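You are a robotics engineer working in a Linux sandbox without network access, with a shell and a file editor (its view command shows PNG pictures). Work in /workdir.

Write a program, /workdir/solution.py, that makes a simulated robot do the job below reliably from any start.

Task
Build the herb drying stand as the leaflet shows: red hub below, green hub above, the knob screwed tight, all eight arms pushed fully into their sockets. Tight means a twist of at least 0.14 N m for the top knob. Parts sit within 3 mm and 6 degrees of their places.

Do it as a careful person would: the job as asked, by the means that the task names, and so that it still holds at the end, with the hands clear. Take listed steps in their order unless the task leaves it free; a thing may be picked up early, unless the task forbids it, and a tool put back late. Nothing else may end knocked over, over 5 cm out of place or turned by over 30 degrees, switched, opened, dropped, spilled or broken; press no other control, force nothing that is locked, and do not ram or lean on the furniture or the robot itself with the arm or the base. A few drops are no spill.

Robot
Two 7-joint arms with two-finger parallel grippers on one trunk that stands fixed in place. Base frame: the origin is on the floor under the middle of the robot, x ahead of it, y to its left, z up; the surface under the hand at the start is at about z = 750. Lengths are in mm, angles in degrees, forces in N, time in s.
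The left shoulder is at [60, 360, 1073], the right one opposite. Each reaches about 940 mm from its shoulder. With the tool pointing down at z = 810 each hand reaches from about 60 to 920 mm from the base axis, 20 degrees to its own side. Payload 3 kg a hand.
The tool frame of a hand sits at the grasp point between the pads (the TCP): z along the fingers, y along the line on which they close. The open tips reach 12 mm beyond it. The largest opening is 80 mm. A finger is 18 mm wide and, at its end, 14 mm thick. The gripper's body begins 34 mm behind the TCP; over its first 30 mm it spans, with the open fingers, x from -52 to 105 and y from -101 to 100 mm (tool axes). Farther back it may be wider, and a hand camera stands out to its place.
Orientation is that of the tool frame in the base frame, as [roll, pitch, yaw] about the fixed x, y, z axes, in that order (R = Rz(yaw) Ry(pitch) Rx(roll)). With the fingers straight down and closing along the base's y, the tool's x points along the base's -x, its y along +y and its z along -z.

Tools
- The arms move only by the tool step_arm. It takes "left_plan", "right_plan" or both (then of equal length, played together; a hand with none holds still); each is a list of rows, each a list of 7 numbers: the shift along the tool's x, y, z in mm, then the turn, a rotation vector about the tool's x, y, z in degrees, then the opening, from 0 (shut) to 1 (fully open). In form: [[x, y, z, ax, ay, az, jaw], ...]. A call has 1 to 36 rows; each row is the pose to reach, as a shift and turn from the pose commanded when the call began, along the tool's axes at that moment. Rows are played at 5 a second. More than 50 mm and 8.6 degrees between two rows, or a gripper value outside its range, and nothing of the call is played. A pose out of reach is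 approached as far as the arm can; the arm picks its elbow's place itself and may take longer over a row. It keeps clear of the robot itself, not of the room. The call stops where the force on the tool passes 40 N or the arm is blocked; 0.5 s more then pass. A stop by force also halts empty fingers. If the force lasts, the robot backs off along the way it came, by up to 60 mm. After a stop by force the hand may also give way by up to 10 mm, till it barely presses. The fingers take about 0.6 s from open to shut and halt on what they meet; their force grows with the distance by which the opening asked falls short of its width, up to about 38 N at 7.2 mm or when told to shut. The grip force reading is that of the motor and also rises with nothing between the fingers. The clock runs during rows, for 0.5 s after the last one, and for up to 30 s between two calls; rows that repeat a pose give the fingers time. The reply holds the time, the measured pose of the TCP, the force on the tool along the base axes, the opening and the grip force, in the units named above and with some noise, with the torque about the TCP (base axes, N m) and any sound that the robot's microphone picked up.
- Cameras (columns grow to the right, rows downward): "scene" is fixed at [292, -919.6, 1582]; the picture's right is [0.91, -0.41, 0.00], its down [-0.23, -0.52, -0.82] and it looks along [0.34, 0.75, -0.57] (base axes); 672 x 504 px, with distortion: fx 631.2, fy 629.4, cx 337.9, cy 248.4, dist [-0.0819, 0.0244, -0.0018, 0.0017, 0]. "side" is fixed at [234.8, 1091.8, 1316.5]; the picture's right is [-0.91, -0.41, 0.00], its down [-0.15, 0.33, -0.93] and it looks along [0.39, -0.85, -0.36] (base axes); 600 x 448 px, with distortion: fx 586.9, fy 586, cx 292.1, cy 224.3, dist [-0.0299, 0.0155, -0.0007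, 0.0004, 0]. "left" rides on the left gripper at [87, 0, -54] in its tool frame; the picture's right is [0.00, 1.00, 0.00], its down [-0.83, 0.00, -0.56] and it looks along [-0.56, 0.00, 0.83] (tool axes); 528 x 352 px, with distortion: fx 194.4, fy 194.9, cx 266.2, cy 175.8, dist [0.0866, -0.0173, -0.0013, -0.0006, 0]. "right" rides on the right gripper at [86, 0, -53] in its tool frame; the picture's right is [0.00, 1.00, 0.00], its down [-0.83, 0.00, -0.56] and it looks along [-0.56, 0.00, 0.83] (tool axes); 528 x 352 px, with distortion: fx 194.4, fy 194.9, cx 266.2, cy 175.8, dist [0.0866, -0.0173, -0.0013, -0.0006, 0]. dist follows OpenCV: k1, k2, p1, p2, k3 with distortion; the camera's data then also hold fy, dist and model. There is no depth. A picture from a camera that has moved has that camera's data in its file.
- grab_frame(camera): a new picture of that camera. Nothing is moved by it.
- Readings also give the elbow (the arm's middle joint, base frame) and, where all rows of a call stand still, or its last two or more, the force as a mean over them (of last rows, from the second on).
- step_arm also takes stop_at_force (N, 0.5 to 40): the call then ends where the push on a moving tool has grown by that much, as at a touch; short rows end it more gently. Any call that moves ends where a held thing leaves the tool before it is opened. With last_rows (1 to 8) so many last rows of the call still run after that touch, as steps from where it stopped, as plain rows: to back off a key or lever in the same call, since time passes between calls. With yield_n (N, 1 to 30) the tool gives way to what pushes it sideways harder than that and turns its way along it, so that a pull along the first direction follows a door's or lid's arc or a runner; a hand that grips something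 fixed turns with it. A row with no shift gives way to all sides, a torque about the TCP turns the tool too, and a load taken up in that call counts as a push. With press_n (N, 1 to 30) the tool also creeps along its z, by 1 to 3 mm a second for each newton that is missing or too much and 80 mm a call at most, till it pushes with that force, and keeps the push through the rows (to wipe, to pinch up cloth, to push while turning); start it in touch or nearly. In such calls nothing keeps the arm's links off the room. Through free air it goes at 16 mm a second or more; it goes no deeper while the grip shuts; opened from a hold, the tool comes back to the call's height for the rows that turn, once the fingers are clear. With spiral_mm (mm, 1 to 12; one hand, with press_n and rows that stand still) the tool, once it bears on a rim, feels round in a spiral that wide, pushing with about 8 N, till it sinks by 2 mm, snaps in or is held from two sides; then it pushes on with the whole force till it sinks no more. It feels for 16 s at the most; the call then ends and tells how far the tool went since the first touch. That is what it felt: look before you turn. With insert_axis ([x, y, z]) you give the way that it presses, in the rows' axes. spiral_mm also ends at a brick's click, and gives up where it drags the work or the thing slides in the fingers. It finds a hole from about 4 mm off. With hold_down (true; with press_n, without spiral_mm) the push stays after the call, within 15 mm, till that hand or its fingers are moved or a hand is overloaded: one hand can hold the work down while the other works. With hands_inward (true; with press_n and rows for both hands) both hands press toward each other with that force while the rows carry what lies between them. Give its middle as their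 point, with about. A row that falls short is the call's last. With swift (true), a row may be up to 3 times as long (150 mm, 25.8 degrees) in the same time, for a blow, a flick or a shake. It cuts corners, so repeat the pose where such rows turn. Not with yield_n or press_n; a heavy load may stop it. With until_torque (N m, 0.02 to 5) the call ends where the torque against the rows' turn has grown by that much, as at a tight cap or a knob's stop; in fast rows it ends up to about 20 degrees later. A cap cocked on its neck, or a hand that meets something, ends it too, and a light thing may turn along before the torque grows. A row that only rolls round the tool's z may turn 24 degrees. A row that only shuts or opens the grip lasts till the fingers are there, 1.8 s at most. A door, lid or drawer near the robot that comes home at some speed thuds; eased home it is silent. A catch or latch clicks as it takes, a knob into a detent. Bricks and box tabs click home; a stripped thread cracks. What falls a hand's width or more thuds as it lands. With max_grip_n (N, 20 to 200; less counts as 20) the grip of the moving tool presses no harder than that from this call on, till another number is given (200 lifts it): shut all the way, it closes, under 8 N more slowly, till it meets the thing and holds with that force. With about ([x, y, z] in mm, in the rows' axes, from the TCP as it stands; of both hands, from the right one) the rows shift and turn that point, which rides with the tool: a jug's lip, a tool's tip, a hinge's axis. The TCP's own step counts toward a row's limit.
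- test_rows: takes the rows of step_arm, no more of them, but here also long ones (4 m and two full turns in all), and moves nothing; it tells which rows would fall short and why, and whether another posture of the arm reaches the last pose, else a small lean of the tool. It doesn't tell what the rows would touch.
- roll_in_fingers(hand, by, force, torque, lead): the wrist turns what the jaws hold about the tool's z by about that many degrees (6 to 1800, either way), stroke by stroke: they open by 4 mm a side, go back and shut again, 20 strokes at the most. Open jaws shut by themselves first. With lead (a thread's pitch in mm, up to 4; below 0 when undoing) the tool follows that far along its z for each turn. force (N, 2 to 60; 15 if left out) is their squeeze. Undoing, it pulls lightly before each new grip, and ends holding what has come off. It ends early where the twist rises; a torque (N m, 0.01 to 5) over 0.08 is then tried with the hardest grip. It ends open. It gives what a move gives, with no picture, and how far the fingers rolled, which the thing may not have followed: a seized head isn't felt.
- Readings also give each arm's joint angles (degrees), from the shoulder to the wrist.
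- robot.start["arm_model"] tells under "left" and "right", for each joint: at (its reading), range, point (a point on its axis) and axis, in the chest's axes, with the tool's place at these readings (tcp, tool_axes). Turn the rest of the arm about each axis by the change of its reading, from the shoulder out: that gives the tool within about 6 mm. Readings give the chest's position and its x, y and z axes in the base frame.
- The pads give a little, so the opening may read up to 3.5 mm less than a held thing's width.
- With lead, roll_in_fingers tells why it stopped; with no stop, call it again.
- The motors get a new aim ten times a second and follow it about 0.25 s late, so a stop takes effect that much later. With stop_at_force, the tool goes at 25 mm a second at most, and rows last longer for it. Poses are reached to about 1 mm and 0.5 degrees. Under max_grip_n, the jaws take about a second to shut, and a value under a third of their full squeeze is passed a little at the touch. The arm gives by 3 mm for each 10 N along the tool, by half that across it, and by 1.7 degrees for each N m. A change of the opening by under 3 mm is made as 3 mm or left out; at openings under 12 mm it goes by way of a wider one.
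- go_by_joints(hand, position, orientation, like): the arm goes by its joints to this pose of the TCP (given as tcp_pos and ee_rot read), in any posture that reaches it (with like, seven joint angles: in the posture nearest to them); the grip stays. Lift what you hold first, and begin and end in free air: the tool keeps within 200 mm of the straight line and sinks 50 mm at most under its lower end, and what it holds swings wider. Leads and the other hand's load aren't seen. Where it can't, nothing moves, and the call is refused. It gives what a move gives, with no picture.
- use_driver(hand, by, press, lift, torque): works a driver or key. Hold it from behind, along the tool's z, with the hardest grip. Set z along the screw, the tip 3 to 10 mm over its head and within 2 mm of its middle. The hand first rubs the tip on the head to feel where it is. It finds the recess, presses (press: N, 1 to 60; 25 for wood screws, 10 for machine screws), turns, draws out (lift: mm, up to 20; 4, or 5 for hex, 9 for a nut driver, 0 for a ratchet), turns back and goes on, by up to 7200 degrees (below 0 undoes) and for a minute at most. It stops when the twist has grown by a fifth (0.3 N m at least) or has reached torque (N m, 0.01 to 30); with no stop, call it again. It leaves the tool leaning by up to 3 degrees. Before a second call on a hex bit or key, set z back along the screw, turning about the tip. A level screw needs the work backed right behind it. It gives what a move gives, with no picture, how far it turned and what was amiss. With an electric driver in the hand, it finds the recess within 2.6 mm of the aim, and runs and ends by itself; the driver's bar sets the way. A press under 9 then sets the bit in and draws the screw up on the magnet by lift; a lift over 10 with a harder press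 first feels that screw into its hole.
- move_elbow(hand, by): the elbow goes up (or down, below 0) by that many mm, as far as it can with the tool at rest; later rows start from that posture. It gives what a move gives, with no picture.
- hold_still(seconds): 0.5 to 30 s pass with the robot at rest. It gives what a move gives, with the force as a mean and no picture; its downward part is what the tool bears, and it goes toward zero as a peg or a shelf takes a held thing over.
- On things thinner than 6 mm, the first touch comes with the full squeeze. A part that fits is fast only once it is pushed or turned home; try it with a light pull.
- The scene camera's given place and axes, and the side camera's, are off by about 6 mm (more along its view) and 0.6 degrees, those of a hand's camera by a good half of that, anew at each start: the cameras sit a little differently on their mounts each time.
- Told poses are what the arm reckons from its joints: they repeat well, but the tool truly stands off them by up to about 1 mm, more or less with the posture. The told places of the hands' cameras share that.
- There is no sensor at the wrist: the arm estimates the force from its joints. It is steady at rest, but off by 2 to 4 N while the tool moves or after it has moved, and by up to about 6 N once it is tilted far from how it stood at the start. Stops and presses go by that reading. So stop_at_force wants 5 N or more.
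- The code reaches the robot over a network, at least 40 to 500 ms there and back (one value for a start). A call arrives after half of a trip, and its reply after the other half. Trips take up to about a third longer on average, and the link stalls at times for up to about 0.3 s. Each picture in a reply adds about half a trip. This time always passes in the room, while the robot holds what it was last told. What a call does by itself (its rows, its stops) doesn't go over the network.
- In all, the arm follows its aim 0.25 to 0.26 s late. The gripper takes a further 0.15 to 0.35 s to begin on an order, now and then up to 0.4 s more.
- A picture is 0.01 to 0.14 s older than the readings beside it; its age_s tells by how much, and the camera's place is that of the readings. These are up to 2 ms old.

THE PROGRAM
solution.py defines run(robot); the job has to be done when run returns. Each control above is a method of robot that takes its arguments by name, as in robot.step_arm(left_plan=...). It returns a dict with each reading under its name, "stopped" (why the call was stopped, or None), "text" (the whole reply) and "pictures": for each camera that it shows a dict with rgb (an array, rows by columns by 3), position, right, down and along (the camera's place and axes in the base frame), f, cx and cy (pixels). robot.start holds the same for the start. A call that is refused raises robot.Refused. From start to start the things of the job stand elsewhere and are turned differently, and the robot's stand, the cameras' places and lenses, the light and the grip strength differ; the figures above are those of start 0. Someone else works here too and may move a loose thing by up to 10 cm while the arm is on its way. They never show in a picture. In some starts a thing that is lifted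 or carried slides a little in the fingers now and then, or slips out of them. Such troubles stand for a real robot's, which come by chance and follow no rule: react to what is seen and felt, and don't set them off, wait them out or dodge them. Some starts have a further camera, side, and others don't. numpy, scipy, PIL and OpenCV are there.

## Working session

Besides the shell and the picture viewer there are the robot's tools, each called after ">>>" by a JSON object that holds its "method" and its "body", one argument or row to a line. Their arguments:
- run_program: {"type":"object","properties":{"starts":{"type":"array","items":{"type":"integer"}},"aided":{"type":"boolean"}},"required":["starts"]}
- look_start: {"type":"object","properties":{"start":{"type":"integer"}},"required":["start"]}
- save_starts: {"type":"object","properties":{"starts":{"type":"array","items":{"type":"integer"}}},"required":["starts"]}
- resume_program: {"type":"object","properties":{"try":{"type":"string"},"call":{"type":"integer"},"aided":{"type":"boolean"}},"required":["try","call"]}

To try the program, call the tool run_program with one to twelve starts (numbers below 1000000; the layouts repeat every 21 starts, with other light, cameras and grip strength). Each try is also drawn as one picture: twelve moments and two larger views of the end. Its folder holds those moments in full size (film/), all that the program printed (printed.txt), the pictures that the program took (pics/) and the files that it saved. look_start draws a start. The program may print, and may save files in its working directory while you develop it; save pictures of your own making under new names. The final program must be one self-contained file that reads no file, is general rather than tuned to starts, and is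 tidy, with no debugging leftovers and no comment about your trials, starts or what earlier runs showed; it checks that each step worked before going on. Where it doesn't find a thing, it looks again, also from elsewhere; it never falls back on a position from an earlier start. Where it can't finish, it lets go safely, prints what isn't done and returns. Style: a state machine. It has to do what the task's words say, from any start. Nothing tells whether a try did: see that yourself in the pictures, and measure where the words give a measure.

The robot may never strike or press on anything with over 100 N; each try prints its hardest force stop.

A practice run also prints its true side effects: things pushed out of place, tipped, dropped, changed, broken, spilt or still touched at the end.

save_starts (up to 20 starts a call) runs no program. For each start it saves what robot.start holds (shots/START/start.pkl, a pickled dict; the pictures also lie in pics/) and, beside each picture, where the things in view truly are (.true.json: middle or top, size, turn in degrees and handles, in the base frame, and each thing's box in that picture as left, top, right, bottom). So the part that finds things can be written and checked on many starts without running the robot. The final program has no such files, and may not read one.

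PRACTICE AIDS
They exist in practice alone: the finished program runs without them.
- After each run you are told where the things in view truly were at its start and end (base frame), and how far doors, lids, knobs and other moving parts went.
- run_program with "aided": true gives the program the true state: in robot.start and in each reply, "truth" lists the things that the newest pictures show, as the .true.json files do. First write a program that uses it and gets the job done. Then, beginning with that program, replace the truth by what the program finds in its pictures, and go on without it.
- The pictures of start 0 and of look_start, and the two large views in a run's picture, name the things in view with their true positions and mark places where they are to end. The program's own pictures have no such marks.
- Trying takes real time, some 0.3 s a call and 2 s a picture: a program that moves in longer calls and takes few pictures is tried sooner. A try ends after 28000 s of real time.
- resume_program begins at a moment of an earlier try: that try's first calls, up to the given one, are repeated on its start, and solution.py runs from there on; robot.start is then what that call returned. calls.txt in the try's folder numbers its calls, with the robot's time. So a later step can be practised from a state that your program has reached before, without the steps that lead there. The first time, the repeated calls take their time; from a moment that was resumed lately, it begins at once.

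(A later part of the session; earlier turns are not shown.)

```bash
cd /workdir; cat src/f_rig.py src/g_room.py src/h_find.py
```

```text
# ----------------------------------------------------------------------------
# The robot: readings, rows and pictures
# ----------------------------------------------------------------------------

FULL_OPENING = 80.0


def line(A, B, pace=45.0, swing=8.0):
    """Poses from A (left out) straight to B, at most pace mm and swing degrees apart."""
    step = between(A, B)
    n = int(np.ceil(max(np.linalg.norm(step[:3]) / pace, np.linalg.norm(step[3:]) / swing, 1)))
    return [A @ nudge(step * k / n) for k in range(1, n + 1)]


class Rig:
    def __init__(self, robot):
        self.robot = robot
        self.links = {s: Linkage(s, robot.start["chest position"]) for s in SIDES}
        self.tools, self.widths, self.joints, self.forces, self.torques = {}, {}, {}, {}, {}
        self.read(robot.start)
        self.openings = dict(self.widths)
        self.told_mounts = {s: inverse(self.tools[s]) @ camera_pose(robot.start["pictures"][s]) for s in SIDES}
        self.mounts = dict(self.told_mounts)

    def read(self, reply):
        self.reply = reply
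        for s in SIDES:
            axes = Rotation.from_euler("xyz", reply[s + "_ee_rot"], degrees=True).as_matrix()
            self.tools[s] = pose(reply[s + "_tcp_pos"], axes)
            self.widths[s] = float(reply[s + "_width"])
            self.joints[s] = np.array(reply[s + "_joint angles"], float)
            self.forces[s] = np.array(reply[s + "_force"], float)
            self.torques[s] = np.array(reply[s + "_ft_torque"], float)
        return reply["stopped"] if "stopped" in reply else None

    def play(self, paths, **options):
        """Takes the hands through lists of poses; tells why it was stopped, if it was."""
        count = max(len(path) for path in paths.values())
        paths = {s: path + path[-1:] * (count - len(path)) for s, path in paths.items()}
        for begin in range(0, count, 20):
            plans = {}
            for s, path in paths.items():
                start = self.tools[s] if begin == 0 else path[begin - 1]
                jaw = float(np.clip(self.openings[s] / FULL_OPENING, 0, 1))
                plans[s + "_plan"] = [[*map(float, between(start, T)), jaw] for T in path[begin:begin + 20]]
            stopped = self.read(self.robot.step_arm(**plans, **options))
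            if stopped:
                return stopped
        return None

    def go(self, goals, pace=45.0, swing=8.0, rest=0, **options):
        return self.play({s: line(self.tools[s], T, pace, swing) + [T] * rest for s, T in goals.items()}, **options)

    def still(self, sides, rows=1, **options):
        """Rows that leave the commanded poses as they are."""
        plans = {s + "_plan": [[0.0] * 6 + [float(np.clip(self.openings[s] / FULL_OPENING, 0, 1))]] * rows for s in sides}
        return self.read(self.robot.step_arm(**plans, **options))

    def grip(self, openings, **options):
        self.openings.update(openings)
        return self.still(openings, 2, **options)

    def swing_to(self, side, T, joints):
        angles = Rotation.from_matrix(T[:3, :3]).as_euler("xyz", degrees=True)
        return self.read(self.robot.go_by_joints(hand=side, position=T[:3, 3].tolist(), orientation=angles.tolist(),
                                                 like=joints.tolist()))

    def look(self, side):
        picture = self.robot.grab_frame(camera=side)["pictures"][side]
        return View(picture, side, dict(self.tools), dict(self.widths), self.mounts)


# ----------------------------------------------------------------------------
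# Free space: clearances, ways and places to look from
# ----------------------------------------------------------------------------

CORNERS = np.array([(i, j, k) for i in (-1, 1) for j in (-1, 1) for k in (-1, 1)], float)
HAND_CLOUD = gripper_shape(60).cloud(16.0)
HAND_BALLS = np.array([(0, 50, -5, 10), (0, -50, -5, 10), (0, 72, -70, 31), (0, -72, -70, 31), (0, 0, -70, 35),
                       (88, 0, -58, 18), (0, 0, -130, 55), (0, 0, -210, 48.0)])   # centres and radii, inside an open hand
FAR_AWAY = 1e4 * Z
BALL_RADII = np.array([48, 48, 50, 62, 78, 72, 65, 65, 70.0])
JOINT_LEVERS = np.radians([700, 700, 350, 450, 220, 240, 130])   # mm that the hand may go for a degree of each joint
MARGINS = 28, 14
DETOURS = ((0, 0, 60), (-40, 0, 120), (-110, 40, 80), (-90, 0, 200), (-30, 110, 90), (-120, 130, 10), (0, 200, 40),
           (-200, 100, 160), (-180, 0, 280))


def arm_balls(link, joints):
    """Centres of balls that cover an arm from the back of the hand to the elbow."""
    elbow, wrist, tool = (v[0] for v in link.forward(joints))
    return np.vstack([apply(tool, np.outer((-150, -190, -225), Z)), wrist + np.outer(np.linspace(0, 1, 6), elbow - wrist)])


class Board:
    """The work board: the pose of its top's middle and its half sizes. The leaflet leans back behind it."""
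    THICKNESS, RIM = 9.0, 10.0

    def __init__(self, T, half):
        self.T, self.half, self.top = T, np.asarray(half, float), T[2, 3]

    def inside(self, points):
        """How far points lie inside the board's outline."""
        return (self.half - np.abs(apply(inverse(self.T), points)[..., :2])).min(-1)

    def height(self, points):
        return self.top - self.THICKNESS * (self.inside(points) < -2)

    def gap(self, points, headroom=0.0):
        x, y, z = apply(inverse(self.T), points).T
        before = self.half[0] + 58 + 0.5 * z - x + np.clip(np.abs(y) - 280, 0, 100)
        return np.minimum(points[:, 2] - self.height(points) - headroom, before)


class Space:
    """The room as one hand meets it; the other hand counts at each of the tool poses in visits.

    Headroom keeps the hand that much higher over the board, where things may lie that it doesn't know of."""

    def __init__(self, rig, board, side, bodies, visits, headroom):
        self.link, self.board, self.headroom, other = rig.links[side], board, headroom, OTHER[side]
        carried = np.vstack([HAND_CLOUD] + [apply(b.T, CLOUDS[b.kind]) for b in bodies if b.hand == other])
        clouds = [apply(b.T, CLOUDS[b.kind]) for b in bodies if b.hand is None] + [apply(T, carried) for T in visits]
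        self.points = np.vstack(clouds + [FAR_AWAY])
        self.tree = cKDTree(self.points)
        balls = arm_balls(rig.links[other], rig.joints[other]) - rig.tools[other][:3, 3]
        self.balls = np.vstack([balls + place for place in [T[:3, 3] for T in visits] or [FAR_AWAY]])
        self.radii = np.resize(BALL_RADII, len(self.balls)) + 10
        self.load = np.vstack([apply(b.T, CLOUDS[b.kind][::3]) for b in bodies if b.hand == side] + [np.zeros((0, 3))])

    def hand_gap(self, T, width):
        """The hand's least distance from anything; the body counts as a little bigger than it is."""
        boxes = hand_boxes(round(width))
        centres, halves = boxes[:, :3], boxes[:, 12:] + 3.0 * (np.arange(len(boxes)) >= 6)[:, None]
        gap = self.board.gap(apply(T, (centres[:, None] + CORNERS * halves[:, None]).reshape(-1, 3)), self.headroom).min()
        near = self.tree.query_ball_point(apply(T, -70 * Z), 190)
        points = apply(inverse(T), np.vstack([self.points[near], self.balls]))
        beyond = np.abs(points[:, None] - centres) - halves
        distance = (np.linalg.norm(np.maximum(beyond, 0), axis=2) + np.minimum(beyond.max(2), 0)).min(1)
        distance[len(near):] -= self.radii
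        return min(gap, distance.min(), 50.0)

    def gaps(self, points, most=70.0):
        """The points' distances from anything."""
        flat = points.reshape(-1, 3)
        gaps = np.minimum(self.tree.query(flat, distance_upper_bound=most)[0], self.board.gap(flat, self.headroom))
        return np.minimum(gaps, np.min(cdist(flat, self.balls) - self.radii, axis=1)).reshape(points.shape[:-1])

    def arm_gap(self, joints):
        return np.min(self.gaps(arm_balls(self.link, joints), 120) - BALL_RADII)

    def load_gap(self, T):
        return np.min(self.gaps(apply(T, self.load)), initial=np.inf) - 4

    def gap(self, joints, width):
        T = self.link.forward(joints)[2][0]
        return min(self.hand_gap(T, width), self.arm_gap(joints), self.load_gap(T))

    def clear(self, start, goal, width, margin):
        """Whether the way from posture to posture keeps the margin; at its ends it may be as near as they are."""
        ends = [min(self.gap(joints, width), margin) - 2 for joints in (start, goal)]
        length = np.abs(goal - start) @ JOINT_LEVERS
        shares = np.linspace(0, 1, 3 + int(length / 25))[1:-1]
        wanted = np.minimum(np.minimum(ends[0] + 0.08 * length * shares, ends[1] + 0.08 * length * (1 - shares)), margin)
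        order = np.argsort(np.arange(len(shares)) * 0.618 % 1)
        return all(self.gap(start + shares[k] * (goal - start), width) >= wanted[k] for k in order)

    def detours(self, joints):
        """Postures near to one, with the tool drawn back, raised or taken toward its own shoulder."""
        T, aside = self.link.forward(joints)[2][0], np.sign(self.link.shoulder[1])
        offsets = [-60 * T[:3, 2], -140 * T[:3, 2]] + [np.array(offset) * (1, aside, 1) for offset in DETOURS]
        found = [self.link.easiest(pose(offset) @ T, joints, 4.0)[1] for offset in offsets]
        return [joints for joints in found if joints is not None]

    def route(self, start, goal, width):
        """Postures through which the joints take the arm clear of everything to goal, or None."""
        if self.clear(start, goal, width, MARGINS[0]):
            return [goal]
        detours = [q for joints in (start, (start + goal) / 2, goal) for q in self.detours(joints)]
        for margin in MARGINS:
            stops = np.array([start, goal] + [q for q in detours if self.gap(q, width) > margin])
            lengths = cdist(stops * JOINT_LEVERS, stops * JOINT_LEVERS, "cityblock") + 100
            clear = lru_cache(maxsize=None)(lambda a, b: self.clear(stops[a], stops[b], width, margin))
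            for _ in range(120):
                after = dijkstra(lengths, indices=1, return_predecessors=True)[1]
                way = [0]
                while after[way[-1]] >= 0:
                    way.append(after[way[-1]])
                if way[-1] != 1:
                    break
                blocked = next((leg for leg in zip(way, way[1:]) if not clear(*leg)), None)
                if blocked is None:
                    return list(stops[way[1:]])
                lengths[blocked] = lengths[blocked[::-1]] = np.inf
        return None


@lru_cache(maxsize=None)
def hand_boxes(width):
    return gripper_shape(width).boxes


def vantages(rig, space, side, points, bodies, wish, distance, seed):
    """Tool poses and postures from which the hand's camera has a good view of points, the best first.

    wish rates rows of ways from the points to the camera, and of the tool's axes: the lower, the better."""
    target, link, mount = points.mean(0), rig.links[side], rig.mounts[side]
    low, high = (0, 0, 0, -0.95, -0.65, distance[0]), (2 * np.pi, 2 * np.pi, 1, 0.95, 0.3, distance[1])
    yaw, slant, lean, u, v, far = np.random.default_rng(seed).uniform(low, high, (40000, 6)).T
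    R = spin(2, slant) @ spin(0, np.radians(100) * lean) @ spin(2, yaw) @ DOWN[:3, :3]
    ray = unit(np.column_stack([u, v, np.ones_like(u)]))
    way = -np.einsum("nij,nj->ni", R @ mount[:3, :3], ray)
    places = target + far[:, None] * way - R @ mount[:3, 3]
    seen = far[:, None, None] * ray[:, None] + (points - target) @ (R @ mount[:3, :3])
    outside = np.mean(np.any(np.abs(seen[..., :2]) > seen[..., 2:] * (1.15, 0.78), axis=2), axis=1)
    crossed = ramp(SIGN[side] * (rig.tools[OTHER[side]][1, 3] - places[:, 1] + 100 * R[:, 1, 2]), -40, 120)
    cost = 8 * outside + 3 * crossed + 0.6 * u * u + (far - distance[0]) / 70 + 0.6 * lean ** 2 + wish(way, R)

    order = np.argsort(cost)
    order = order[link.may_reach(places[order], R[order, :, 2])]
    balls = places[order, None] + HAND_BALLS[:, :3] @ R[order].transpose(0, 2, 1)
    order = order[np.all(space.gaps(balls) > HAND_BALLS[:, 3] + 12, axis=1)]

    hands = [Body("hand", HERE, s, gripper_shape(rig.widths[s], s != side)) for s in SIDES]
    found = []
    for k in order[:600]:
        if len(found) > 2 and cost[k] > found[2][0]:
            break
        T = pose(places[k], R[k])
        gap = min(space.hand_gap(T, rig.widths[side]), space.load_gap(T))
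        strain, joints = link.easiest(T, rig.joints[side], 0.12) if gap > 14 else (np.inf, None)
        if joints is None or (len(found) > 2 and cost[k] + strain > found[2][0]):
            continue
        gap = min(gap, space.arm_gap(joints))
        if gap > 14:
            covered = behind((T @ mount)[:3, 3], points, bodies + hands, {**rig.tools, side: T}, 2.0).mean()
            found.append((cost[k] + strain + 6 * covered + 2 * ramp(gap, 35, 14), T, joints))
            found.sort(key=first)
    return [option[1:] for option in found[:6]]


# ----------------------------------------------------------------------------
# Finding things: the board by its mat, the parts by their colour and outline
# ----------------------------------------------------------------------------

TABLE_HEIGHT = 750.0
CELL = 2.0
LYING = turn(Y, -90)   # the axis level, x up
FINE_CLOUDS = {kind: shape.cloud(1.5) for kind, shape in SHAPES.items()}
ON_RESTS = {"post": 23.0, "arm": 14.0}   # how high the rests hold the long things' axes
RISE = {"foot": 6.0, "post": 20.0, "arm": 12.0}   # the height over the board at which a kind is looked for


class TopView:
    """A view laid out on a level plane around the pose T, as if seen from above."""

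    def __init__(self, view, T, half, known=()):
        self.eye, self.T = view.eye[:3, 3], T
        u, v = np.meshgrid(*[np.arange(-h, h, CELL) for h in half], indexing="ij")
        self.points = apply(T, np.stack([u, v, 0 * u], -1))
        points = self.points.reshape(-1, 3)
        seen = apply(inverse(view.eye), points)
        pixels = view.project(seen)
        shown = (seen[:, 2] > 0.4 * np.linalg.norm(seen, axis=1)) & view.within(pixels, 2)
        beyond = points[shown] + 40 * unit(points[shown] - self.eye)
        shown[shown] = ~behind(self.eye, beyond, view.hands + list(known), view.tools, 2.0)
        self.shown = shown.reshape(u.shape)
        self.rgb = view.sample(pixels.reshape(*u.shape, 2))

    def share(self, colour, unseen=0.0):
        return np.where(self.shown, likeness(self.rgb, colour), unseen).astype(np.float32)

    def response(self, share, kind, T):
        """How well the colour shares fit the outline that a thing at T would show, with its middle over each cell."""
        back = inverse(self.T)
        eye, points = apply(back, self.eye), apply(back @ T, FINE_CLOUDS[kind])
        flat = eye + (points - eye) * eye[2] / (eye[2] - points[:, 2:])
        cells = np.round((flat - apply(back @ T, MIDDLE[kind] * Z))[:, :2] / CELL).astype(int)
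        reach = np.abs(cells).max(0) + 5
        inner = np.zeros(2 * reach + 1, np.uint8)
        inner[tuple((cells + reach).T)] = 1
        outer = cv2.dilate(inner, np.ones((7, 7))) - inner
        inner = cv2.erode(inner, np.ones((2, 2)))
        return cv2.filter2D(share, -1, inner / inner.sum() - outer / outer.sum(), borderType=cv2.BORDER_CONSTANT)

    def best_place(self, share, kind, T, near):
        """The best response within the cells near, and T shifted to that place."""
        response = np.where(near, self.response(share, kind, T), -1)
        place = self.points[np.unravel_index(response.argmax(), near.shape)]
        return float(response.max()), shift(*(place - apply(T, MIDDLE[kind] * Z))[:2]) @ T


def find_board(views):
    """The board whose mat the views show, or None."""
    tops = [TopView(view, shift(750, 0, TABLE_HEIGHT + Board.THICKNESS), (400, 850)) for view in views]
    mat = sum(top.share("mat") for top in tops) / np.maximum(sum(top.shown * 1 for top in tops), 1) > 0.45
    mat = cv2.morphologyEx(mat.astype(np.uint8), cv2.MORPH_OPEN, np.ones((9, 9)))
    count, labels, stats, _ = cv2.connectedComponentsWithStats(mat)
    if count < 2 or stats[1:, cv2.CC_STAT_AREA].max() * CELL ** 2 < 5e4:
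        return None
    points = tops[0].points[labels == 1 + stats[1:, cv2.CC_STAT_AREA].argmax()]
    boxes = [(turn(Z, yaw), np.percentile(apply(turn(Z, -yaw), points[::7]), (0.5, 99.5), axis=0)) for yaw in np.arange(-30, 30, 0.5)]
    T, (low, high) = min(boxes, key=lambda box: np.prod(np.diff(box[1], axis=0)[0, :2]))
    return Board(T @ pose((low + high) / 2), (high - low)[:2] / 2 * 1.01 + Board.RIM)


@lru_cache(maxsize=None)
def ways_to_lie(kind):
    """For each way in which a thing may rest on level ground: its poses at all headings, the middle over the origin."""
    def lying(tilt, height, period, step):
        T = shift(z=height) @ tilt @ shift(z=-MIDDLE[kind])
        return [turn(Z, yaw) @ T for yaw in np.arange(0, period, step)]

    if kind in HUBS:
        return [lying(HERE, 13, 90, 7.5), lying(DOWN, 13, 90, 7.5)]
    if kind == "spacer":
        return [[HERE], lying(LYING, 15, 180, 15)]
    if kind == "knob":
        return [[HERE], lying(LYING, 14, 360, 20)]
    if kind == "post":
        return [lying(LYING, height, 360, 4) for height in (ON_RESTS[kind], 15)]
    if kind == "arm":
        return [lying(LYING, height, 180, 5) for height in (ON_RESTS[kind], 6)]
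    return [[HERE]]


def spot(view, board, kind, known, count):
    """Places in a view that look like a kind of thing: for each a score and the poses that it may have there."""
    top = TopView(view, board.T @ shift(x=20, z=RISE.get(kind, 14.0)), board.half + (55, 35), known)
    share = top.share(SHAPES[kind].colour, 0.2)
    if SHAPES[kind].colour == "wood":
        ground = top.eye + (top.points - top.eye) * (top.eye[2] - board.top) / (top.eye[2] - top.T[2, 3])
        share *= board.inside(ground) > Board.RIM + 2
    ways = ways_to_lie(kind)
    under = pose((*top.eye[:2], board.top), board.T[:3, :3])
    long = kind in ON_RESTS
    rough = np.array([top.response(share, kind, under @ T) for T in ways[0]])
    peaks, found = rough.max(0), []
    for _ in range(count):
        cell = np.unravel_index(peaks.argmax(), peaks.shape)
        if peaks[cell] < 0.15:
            break
        place = top.points[cell]
        near = np.linalg.norm(top.points - place, axis=-1) < 20
        ground = pose((*place[:2], board.height(place)), board.T[:3, :3])
        likely = np.argsort(-rough[:, near].max(1))[:6]
        groups = [ground @ np.array(ways[0])[likely]] if long else [ground @ np.array(way) for way in ways]
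        if kind in HUBS and abs(board.inside(place) + 8) < 25:
            groups += [[over_edge(board, T, tilt) for T in groups[0]] for tilt in (10, 20)]
        options = [max((top.best_place(share, kind, T, near) for T in group), key=first) for group in groups]
        score, T = max(options, key=first)
        if score > 0.25:
            found.append((score, [option for rating, option in options if rating > score - 0.15]))
        covered = cKDTree(apply(T, CLOUDS[kind])[:, :2]).query(top.points[..., :2], distance_upper_bound=18)[0] < 18
        peaks[near | covered] = 0
    return found


def over_edge(board, T, tilt):
    """A hub's pose, tilted as it would be with one side on the board's nearest edge and the other on the table."""
    middle = apply(T, MIDDLE["red"] * Z)
    local = apply(inverse(board.T), middle)[:2]
    k = np.argmin(board.half - np.abs(local))
    outward = board.T[:3, k] * np.sign(local[k])
    return pose((*middle[:2], board.top + 3.5 + 0.28 * tilt)) @ turn(np.cross(Z, outward), tilt) @ pose(-middle) @ T


def recognise(view, board, kind, known, count=2):
    """The things of a kind that a view shows apart from the known ones, as (rating, body), the best first."""
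    found = []
    for score, poses in spot(view, board, kind, known, count):
        rolls = (0, 30, 60) if kind == "post" else (0,)
        match, body = best_of(view, board, kind, [T @ turn(Z, roll) for T in poses for roll in rolls], known)
        if kind not in ON_RESTS and body.T[2, 2] < 0.7:
            match, body = best_of(view, board, kind, [body.T] + look_alikes(view, board, body), known)
        if match > 0.5:
            found.append((score + match, body))
    return sorted(found, key=first, reverse=True)


def best_of(view, board, kind, poses, known):
    """The match and the body that fit a view best from one of the poses; lying tipped over takes a better match."""
    bodies = [Body(kind, T) for T in poses]
    matches = np.array([measure([view], resting(body, board, 5), known, 14 if kind == "knob" else 4) for body in bodies])
    tipped = np.array([kind not in ON_RESTS and body.T[2, 2] < 0.7 for body in bodies])
    best = np.argmax(matches - 0.06 * tipped - 0.015 * (np.arange(len(poses)) > 0))
    return matches[best], bodies[best]


def look_alikes(view, board, body):
    """Other poses along the line of sight that look much the same: on or off the rests, or standing upright."""
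    eye, middle = view.eye[:3, 3], body.middle
    if body.kind in ON_RESTS:
        ways = [(way[0][2, 3], body.T) for way in ways_to_lie(body.kind)]
        ways = [(z, T) for z, T in ways if abs(board.height(middle) + z - middle[2]) > 3]
    else:
        ways = [(MIDDLE[body.kind], turn(Z, heading(body.T[:3, 1])))] if body.T[2, 2] < 0.7 else []
    places = [eye + (middle - eye) * (board.height(middle) + z - eye[2]) / (middle[2] - eye[2]) for z, _ in ways]
    return [pose(place, T[:3, :3]) @ shift(z=-MIDDLE[body.kind]) for place, (_, T) in zip(places, ways)]


def resting(body, board, doubt):
    """A body at rest, free to be measured: it may be off by doubt mm along the ground.

    If it is near to lying flat, it is taken to do so."""
    axis, middle = body.T[:3, 2], body.middle
    rise, tilt = 2.5, 4.0
    for way in ways_to_lie(body.kind):
        height = board.height(middle) + apply(way[0], MIDDLE[body.kind] * Z)[2]
        if abs(angle(axis, Z) - angle(way[0][:3, 2], Z)) < 4 and abs(middle[2] - height) < 3.5:
            level = axis * (Z if abs(axis[2]) > 0.7 else X + Y)
            body.T = frame((*middle[:2], height), level, body.T[:3, 0]) @ shift(z=-MIDDLE[body.kind])
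            rise, tilt = 0.5, 0.5
    roll, yaw = 12 if body.kind == "post" else tilt, 2 if body.kind in ON_RESTS else 5
    return Free([body], [doubt, doubt, rise, roll, tilt, yaw], frame(body.middle, Z, body.T[:3, 2] + 1e-3 * X))
```

```bash
cd /workdir; cat src/i_plan.py src/j_bench.py
```

```text
# ----------------------------------------------------------------------------
# Planning: which hand holds a thing where, so that it can be both taken and put in place
# ----------------------------------------------------------------------------

APPROACH, LIFT = 45.0, 50.0


class Grasp(NamedTuple):
    T: np.ndarray        # the tool's pose in the thing's frame
    width: float         # what the opening reads when the thing is held
    cost: float

    @property
    def opening(self):
        return self.width + 18


@lru_cache(maxsize=None)
def grasps(kind):
    """The ways in which a thing can be held."""
    def around(base, width, leans, cost, yaws=range(0, 360, 15), depth=0.0):
        """Across base's z, with the hand leaning away from that axis."""
        return [Grasp(base @ turn(Z, yaw) @ turn(Y, sign * lean) @ DOWN @ shift(z=-depth), width, cost(lean))
                for yaw, lean in product(yaws, leans) for sign in (1, -1)[:1 + (lean > 0)]]

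    if kind in HUBS:
        notches = np.arange(0, 360, 90) + 45 * (kind == "red")
        found = around(shift(z=12), 42.8, np.arange(0, 38, 7.5), lambda lean: (lean / 32) ** 4, notches, 5)
        for k in range(4):
            found += around(socket(kind, k) @ shift(z=-8), 17.6, range(30, 101, 10), lambda lean: 1.2 + ((lean - 60) / 50) ** 2, depth=2)
        return found
    if kind in ("spacer", "knob"):
        base, width = (shift(z=20), 29.4) if kind == "spacer" else (shift(z=18), 27.9)
        return (around(base, width, range(0, 76, 15), lambda lean: (lean / 55) ** 2)
                + around(base @ shift(z=2), width, range(39, 52, 3), lambda lean: 5.0, range(0, 360, 10), depth=5.5))
    if kind == "foot":
        return around(shift(z=32), 41.7, range(0, 22, 7), lambda lean: (lean / 30) ** 2)
    if kind == "post":
        return around(shift(z=88), 21.6, range(55, 106, 10), lambda lean: ((lean - 85) / 35) ** 2)
    found = []
    for z, depth in product((45, 57, 70, 85), (3, 7.3)):
        found += around(shift(z=z), 11.1, range(40, 121, 10), lambda lean: ((lean - 75) / 45) ** 2 + 2 * (depth > 5), depth=depth)
    return [grasp._replace(cost=grasp.cost + 4 * blindness(grasp.T)) for grasp in found]


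def blindness(tool):
    """How badly the camera of a hand that holds an arm sees the socket before the arm's end, from 0 to 1."""
    camera, mouth = np.array([87.0, 0, -54]), -13 * Z
    x, _, z = apply(inverse(tool), mouth) - camera
    bearing = np.degrees(np.arctan2(-x, z))
    return max(ramp(bearing, 60, 72), ramp(bearing, 4, -6), ramp(angle(apply(tool, camera) - mouth, Z), 28, 12))


def relabelled(body):
    """The poses that a thing can as well be said to have."""
    ends = [HERE]
    if body.kind in ("spacer", "arm"):
        ends.append(shift(z=2 * MIDDLE[body.kind]) @ turn(X, 180))
    T = body.T
    if body.kind in ("spacer", "knob", "arm") and abs(T[2, 2]) < 0.9:
        T = frame(T[:3, 3], T[:3, 2], Z)
    return [T @ end for end in ends]


class Goal(NamedTuple):
    """Where a thing is let go, the pose from which it goes straight there, and what speaks against this choice."""
    T: np.ndarray
    before: np.ndarray
    cost: float = 0.0


class Plan(NamedTuple):
    cost: float
    side: str
    T: np.ndarray        # the thing's pose before it is taken
    grasp: Grasp
    goal: Goal


class Reach:
    """What it costs a hand to stand at tool poses."""

    def __init__(self, space):
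        self.space, self.known = space, {}

    def __call__(self, T, opening):
        key = opening, *np.round(T[:3, 1:].ravel() * np.tile((50, 50, 1), 3)).astype(int)
            self.known[key] = self.rate(T, opening)

    def rate(self, T, opening):
        if T[2, 2] > 0.3 or not self.space.link.may_reach(T[:3, 3], T[:3, 2]):
            return np.inf, None
        strain, joints = self.space.link.easiest(T)
        gap = self.space.hand_gap(T, opening) if joints is not None else 0
        if gap < 1 or self.space.arm_gap(joints) < 0:
            return np.inf, None
        return strain + 2 * ramp(gap, 4, 1), joints

    def along(self, poses, opening):
        """The greatest cost on straight ways through the poses."""
        return max(self(T, opening)[0] for A, B in zip(poses, poses[1:]) for T in [A] + line(A, B, 16))


def best_goal(reach, grasp, goals, start, limit=np.inf):
    """The cost and the goal to which a thing in this grasp is best taken from the posture start."""
    options = []
    for goal in goals:
        if goal.cost < limit:
            cost, joints = reach(goal.T @ grasp.T, grasp.opening)
            if joints is not None:
                options.append((cost, goal.cost + np.sum(((joints - start) / 220) ** 2), goal))
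    best = limit, None
    for cost, extra, goal in sorted(options, key=lambda option: option[0] + option[1]):
        if cost + extra >= best[0]:
            break
        T = goal.T @ grasp.T
        cost = extra + (cost + reach.along([goal.before @ grasp.T, T, T @ shift(z=-APPROACH)], grasp.opening)) / 2
        if cost < best[0]:
            best = cost, goal
    return best


def make_plan(bench, body, goals, lift=LIFT * Z, avoid=()):
    """The easiest way for a hand to take a thing to one of the goals, or None; avoid lists tool poses that failed."""
    best = Plan(np.inf, None, None, None, None)
    for side in sorted(SIDES, key=lambda side: -SIGN[side] * body.middle[1]):
        taking, carrying = Reach(bench.space(side, visits=[])), Reach(bench.space(side, body, visits=[]))
        options = []
        for T, grasp in product(relabelled(body), grasps(body.kind)):
            tool = T @ grasp.T
            if grasp.cost < best.cost and (tool[2, 2] < -0.45 or tool[2, 3] > bench.board.top + 60):
                cost = grasp.cost + sum(2 * np.exp(-np.sum((between(tool, other) / 15) ** 2)) for other in avoid)
                options.append((cost + taking(tool, grasp.opening)[0], cost, T, grasp))
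        for least, cost, T, grasp in sorted(options, key=first):
            if least >= best.cost:
                break
            tool = T @ grasp.T
            rest, goal = best_goal(carrying, grasp, goals, taking(tool, grasp.opening)[1], best.cost - least)
            if goal is not None:
                worst = max(taking.along([tool @ shift(z=-APPROACH), tool], grasp.opening),
                            carrying.along([tool, pose(lift) @ tool], grasp.width))
                best = min(best, Plan((least + cost + worst) / 2 + rest, side, T, grasp, goal), key=first)
    return best if best.side else None


class Joint(NamedTuple):
    """How a part goes on its host, down its own z."""
    host: str
    seat: np.ndarray     # the part's place in the host's frame
    entry: float         # how far above that place the two meet
    headings: int        # in how many ways it fits round its axis
    releases: tuple      # how far above its place it may be let go; below floor it is pushed home
    floor: float = 0.0   # how far above its place it comes to rest


def on_post(kind):
    return shift(z=SEAT[kind] - SEAT["post"])


def in_socket(hub, k):
    return Joint(hub, socket(hub, k) @ shift(z=-SOCKET_DEPTH), SOCKET_DEPTH, 24, (-2,))


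JOINTS = {"post": Joint("foot", shift(z=SEAT["post"]), 22.0, 4, (-1,)),
          "red": Joint("post", on_post("red"), POST_TOP - on_post("red")[2, 3], 4, (1, 12, 24, 36, 50)),
          "spacer": Joint("post", on_post("spacer"), POST_TOP - on_post("spacer")[2, 3], 24, (1, 12, 24)),
          "green": Joint("post", on_post("green"), POST_TOP - on_post("green")[2, 3], 4, (1,)),
          "knob": Joint("green", shift(z=SEAT["knob"] - SEAT["green"]), 12.0, 24, (6.0,), 7.1),
          **{f"{hub} arm {n + 1}": in_socket(hub, k) for hub in HUBS for n, k in enumerate((0, 1, 3, 2))}}
HOVER = 5.0


def kind_of(name):
    return "arm" if "arm" in name else name


def seat_goals(joint, host):
    """The ways in which a part can be put on its host at the pose host."""
    seats = [host @ joint.seat @ turn(Z, 360 * k / joint.headings) for k in range(joint.headings)]
    return [Goal(T @ shift(z=release), T @ shift(z=joint.entry + HOVER + 25), max(release, 0) / 30)
            for T in seats for release in joint.releases]


# ----------------------------------------------------------------------------
# The bench: what is where, and getting about on it
# ----------------------------------------------------------------------------

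KIT = {"foot": 1, "red": 1, "green": 1, "spacer": 1, "knob": 1, "post": 1, "arm": 8}
REST_PLACES = {"arm": (20, 110), "post": (10, 175)}
HEADROOM = 25.0
TOUCH_FORCE = 10.0
GOOD, FAIR = 0.8, 0.55   # shares of a thing's edges that must be found


class Trouble(Exception):
    """A step did not go as it should."""


def vacant(body, others):
    """Whether a body's place is not already that of another."""
    taken = cKDTree(np.vstack([apply(b.T, CLOUDS[b.kind]) for b in others if b.kind != "rest"] + [FAR_AWAY]))
    return np.mean(taken.query(apply(body.T, CLOUDS[body.kind]))[0] < 8) < 0.3


def from_above(slant, slack):
    """A wish to look down at about that many degrees from the vertical."""
    return lambda way, axes: ((angle(way, Z) - slant) / slack) ** 2


def unlike(views, target):
    """A wish to look down on a target from another side than the views did, and with the hand turned otherwise."""
    def wish(way, axes):
        cost = from_above(30, 25)(way, axes)
        for view in views:
            turned = np.degrees(Rotation.from_matrix(view.tools[view.side][:3, :3].T @ axes).magnitude())
            apart = angle(way, view.eye[:3, 3] - target)
            cost += 4 * np.exp(-(turned / 70) ** 2) + 4 * np.exp(-(apart / 30) ** 2)
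        return cost
    return wish


class Bench:
    def __init__(self, robot):
        self.rig = Rig(robot)
        self.board = Board(shift(700, 0, TABLE_HEIGHT + Board.THICKNESS), (200, 450))   # the area to search at first
        self.things = []
        self.stand = {}       # the parts that are in their places, by the name of their joint
        self.looks = 0

    @property
    def held(self):
        return next((body for body in self.things if body.hand), None)

    @property
    def next_part(self):
        return next((name for name in JOINTS if name not in self.stand), None)

    def bodies(self, *skip):
        return [body for body in self.things if body not in skip]

    def loose(self, kind):
        return [body for body in self.things if body.kind == kind and body not in self.stand.values()]

    def nearer_hand(self, point):
        return min(SIDES, key=lambda side: np.linalg.norm(point - self.rig.links[side].shoulder))

    def space(self, side, *skip, visits=None, headroom=0.0):
        visits = [self.rig.tools[OTHER[side]]] if visits is None else visits
        return Space(self.rig, self.board, side, self.bodies(*skip), visits, headroom)

    # Moving through free air

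    def way_to(self, side, joints):
        return self.space(side, headroom=HEADROOM).route(self.rig.joints[side], joints, self.rig.widths[side])

    def travel(self, side, T):
        for bond in (0.12, 1.5, 0):
            joints = self.rig.links[side].easiest(T, self.rig.joints[side], bond)[1]
            way = joints is not None and self.way_to(side, joints)
            if way:
                return self.follow(side, way, T)
        raise Trouble(f"no free way for the {side} hand")

    def follow(self, side, way, T):
        """Goes through postures; the last one puts the tool at T."""
        tools = [*self.rig.links[side].forward(np.array(way))[2][:-1], T]
        for start, goal, tool in zip([self.rig.joints[side]] + way, way, tools):
            self.swing(side, start, goal, tool)

    def swing(self, side, start, goal, T):
        """Goes from posture to posture, in parts that keep the tool near a straight line and that the robot accepts."""
        rig, middle = self.rig, (start + goal) / 2
        A, M, B = rig.links[side].forward(np.array([start, middle, goal]))[2]
        stopped = None
        whole = np.linalg.norm((M - (A + B) / 2)[:3, 3]) < 40
        if whole:
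            try:
                stopped = rig.swing_to(side, T, goal)
            except rig.robot.Refused:
                whole = np.abs(goal - start).max() < 15
                stopped = whole and rig.go({side: T}, 15, stop_at_force=2 * TOUCH_FORCE)
        if stopped:
            raise Trouble(f"the {side} arm did not get through: {stopped}")
        if not whole:
            self.swing(side, start, middle, M)
            self.swing(side, middle, goal, T)

    def park(self, side):
        T = shift(480, 420 * SIGN[side], self.board.top + 270) @ turn(Z, -60 * SIGN[side]) @ DOWN
        if np.linalg.norm(self.rig.tools[side][:3, 3] - T[:3, 3]) > 30:
            self.travel(side, T)

    def watch(self, side, points, wish, distance=(105, 170), skip=(), visits=()):
        """A view from where a hand's camera sees the points well, clear of the other hand's visits, or None."""
        self.looks += 1
        if self.rig.openings[side] < FULL_OPENING - 5:
            self.rig.grip({side: FULL_OPENING})
        space = self.space(side, visits=[self.rig.tools[OTHER[side]], *visits], headroom=HEADROOM)
        for T, joints in vantages(self.rig, space, side, points, self.bodies(*skip), wish, distance, self.looks):
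            way = self.way_to(side, joints)
            if way:
                self.follow(side, way, T)
                return self.rig.look(side)
        return None

    def watch_alone(self, points, wish, side=None, **options):
        """A view of the points by the nearer empty hand, with the other one out of the way."""
        nearer = self.nearer_hand(points.mean(0))
        for side in [side] if side else [OTHER[self.held.hand]] if self.held else [nearer, OTHER[nearer]]:
            self.park(OTHER[side])
            if view := self.watch(side, points, wish, **options):
                return view
        raise Trouble("no place to look from")

    # Finding out where things are

    def overview(self):
        """Pictures from above of the board's three thirds."""
        x, y = self.board.half
        for middle in (0.64 * y, 0, -0.64 * y):
            patch = [(u, middle + v, 15) for u in np.linspace(-x, x + 40, 5) for v in np.linspace(-y, y, 5) * 0.36]
            yield self.watch_alone(apply(self.board.T, patch), from_above(0, 18), distance=(250, 320))

    def take_stock(self, views, kinds):
        """Adds the things of these kinds that the views show and that are not yet known."""
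        for kind in kinds:
            missing = KIT[kind] - sum(body.kind == kind for body in self.things)
            found = [option for view in views if missing for option in recognise(view, self.board, kind, self.things, missing + 1)]
            for _, body in sorted(found, key=first, reverse=True):
                if missing and vacant(body, self.things):
                    self.things.append(body)
                    missing -= 1

    def mark_rests(self, body):
        """Notes the blocks under a long thing that lies higher than the board."""
        if body.kind in ON_RESTS and abs(body.middle[2] - self.board.top - ON_RESTS[body.kind]) < 2.5:
            for z in REST_PLACES[body.kind]:
                rest = Body("rest", frame((*apply(body.T, z * Z)[:2], self.board.top + ON_RESTS["arm"]), body.T[:3, 2], Z))
                same = [b for b in self.loose("rest") if np.linalg.norm(b.middle - rest.middle) < 35]
                self.things = self.bodies(*same) + [rest]

    def calibrate(self, side, foot, far_views):
        """Measures how a hand's camera really sits on its mount, from several sides of the foot."""
        rig, views, places = self.rig, [], []
        points = apply(foot.T, CLOUDS["foot"][::9])
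        for _ in range(8):
            view = self.watch_alone(points, unlike(views, foot.middle), side, distance=(135, 190), skip=[foot])
            seen = Body("foot", foot.T)
            free = Free([seen], [8, 8, 5, 0.5, 0.5, 20])
            fit([view], [free], self.bodies(foot), spans=(16, 12, 8, 6))
            if measure([view], free, self.bodies(foot)) > FAIR:
                views.append(view)
                places.append(seen.T[:3, 3])
            if len(views) == 5:
                break
        else:
            raise Trouble(f"the {side} camera does not see the foot well")
        rows = np.vstack([np.hstack([np.eye(3), -view.eye[:3, :3]]) for view in views] + [np.eye(6)[3:] / 6])
        solution = np.linalg.lstsq(rows, np.r_[np.ravel(places), 0, 0, 0], rcond=None)[0]
        rig.mounts[side] = rig.mounts[side] @ pose(solution[3:])
        foot.T = pose((*solution[:2], self.board.top), seen.T[:3, :3])
        far_views = [view for view in far_views if view.side == side]
        fit(views, [resting(foot, self.board, 3)], self.things, told_mount=rig.told_mounts[side])
        free = [resting(body, self.board, 4) for body in [foot] + self.bodies(foot) if body.kind != "rest"]
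        fit(views + far_views, free, self.things, (6, 6, 4, 3, 2, 2), rig.told_mounts[side])
        if min(free[0].match([k]) for k in range(len(views))) < FAIR:
            rig.mounts[side] = rig.told_mounts[side]
            raise Trouble(f"the {side} camera's pictures of the foot disagree")

    def missing(self):
        return [kind for kind, count in KIT.items() if sum(body.kind == kind for body in self.things) < count]

    def search(self):
        """Looks over the board until every part is known."""
        views = self.overview()
        while self.missing() and (view := next(views, None)):
            self.take_stock([view], self.missing())

    def locate(self, kind, body=None):
        """A loose thing of a kind (body, if that is still to be found), measured from near, and the view of it."""
        for attempt in range(6):
            if not self.loose(kind):
                self.search()
                continue
            body = body or self.loose(kind)[0]
            believed, others = body.middle, self.bodies(body)
            near = (150, 200) if kind == "post" else (115, 170)
            view = self.watch_alone(apply(body.T, CLOUDS[kind][::7]), from_above(20, 25), distance=near, skip=[body])
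            if measure([view], resting(body, self.board, 3), others) < GOOD or kind == "arm":
                seen = [b.T for _, b in recognise(view, self.board, kind, others) if vacant(b, others)]
                body.T = best_of(view, self.board, kind, [body.T] + seen[:1], others)[1].T
            match, seen = best_of(view, self.board, kind, [body.T] + look_alikes(view, self.board, body), others)
            body.T = seen.T
            if match < FAIR:
                self.things.remove(body)
                body = None
                self.search()
            elif match > GOOD - 0.06 * attempt and np.linalg.norm(body.middle - believed) < 30:
                self.mark_rests(body)
                return body, view
        raise Trouble(f"the {kind} is not to be found")
```

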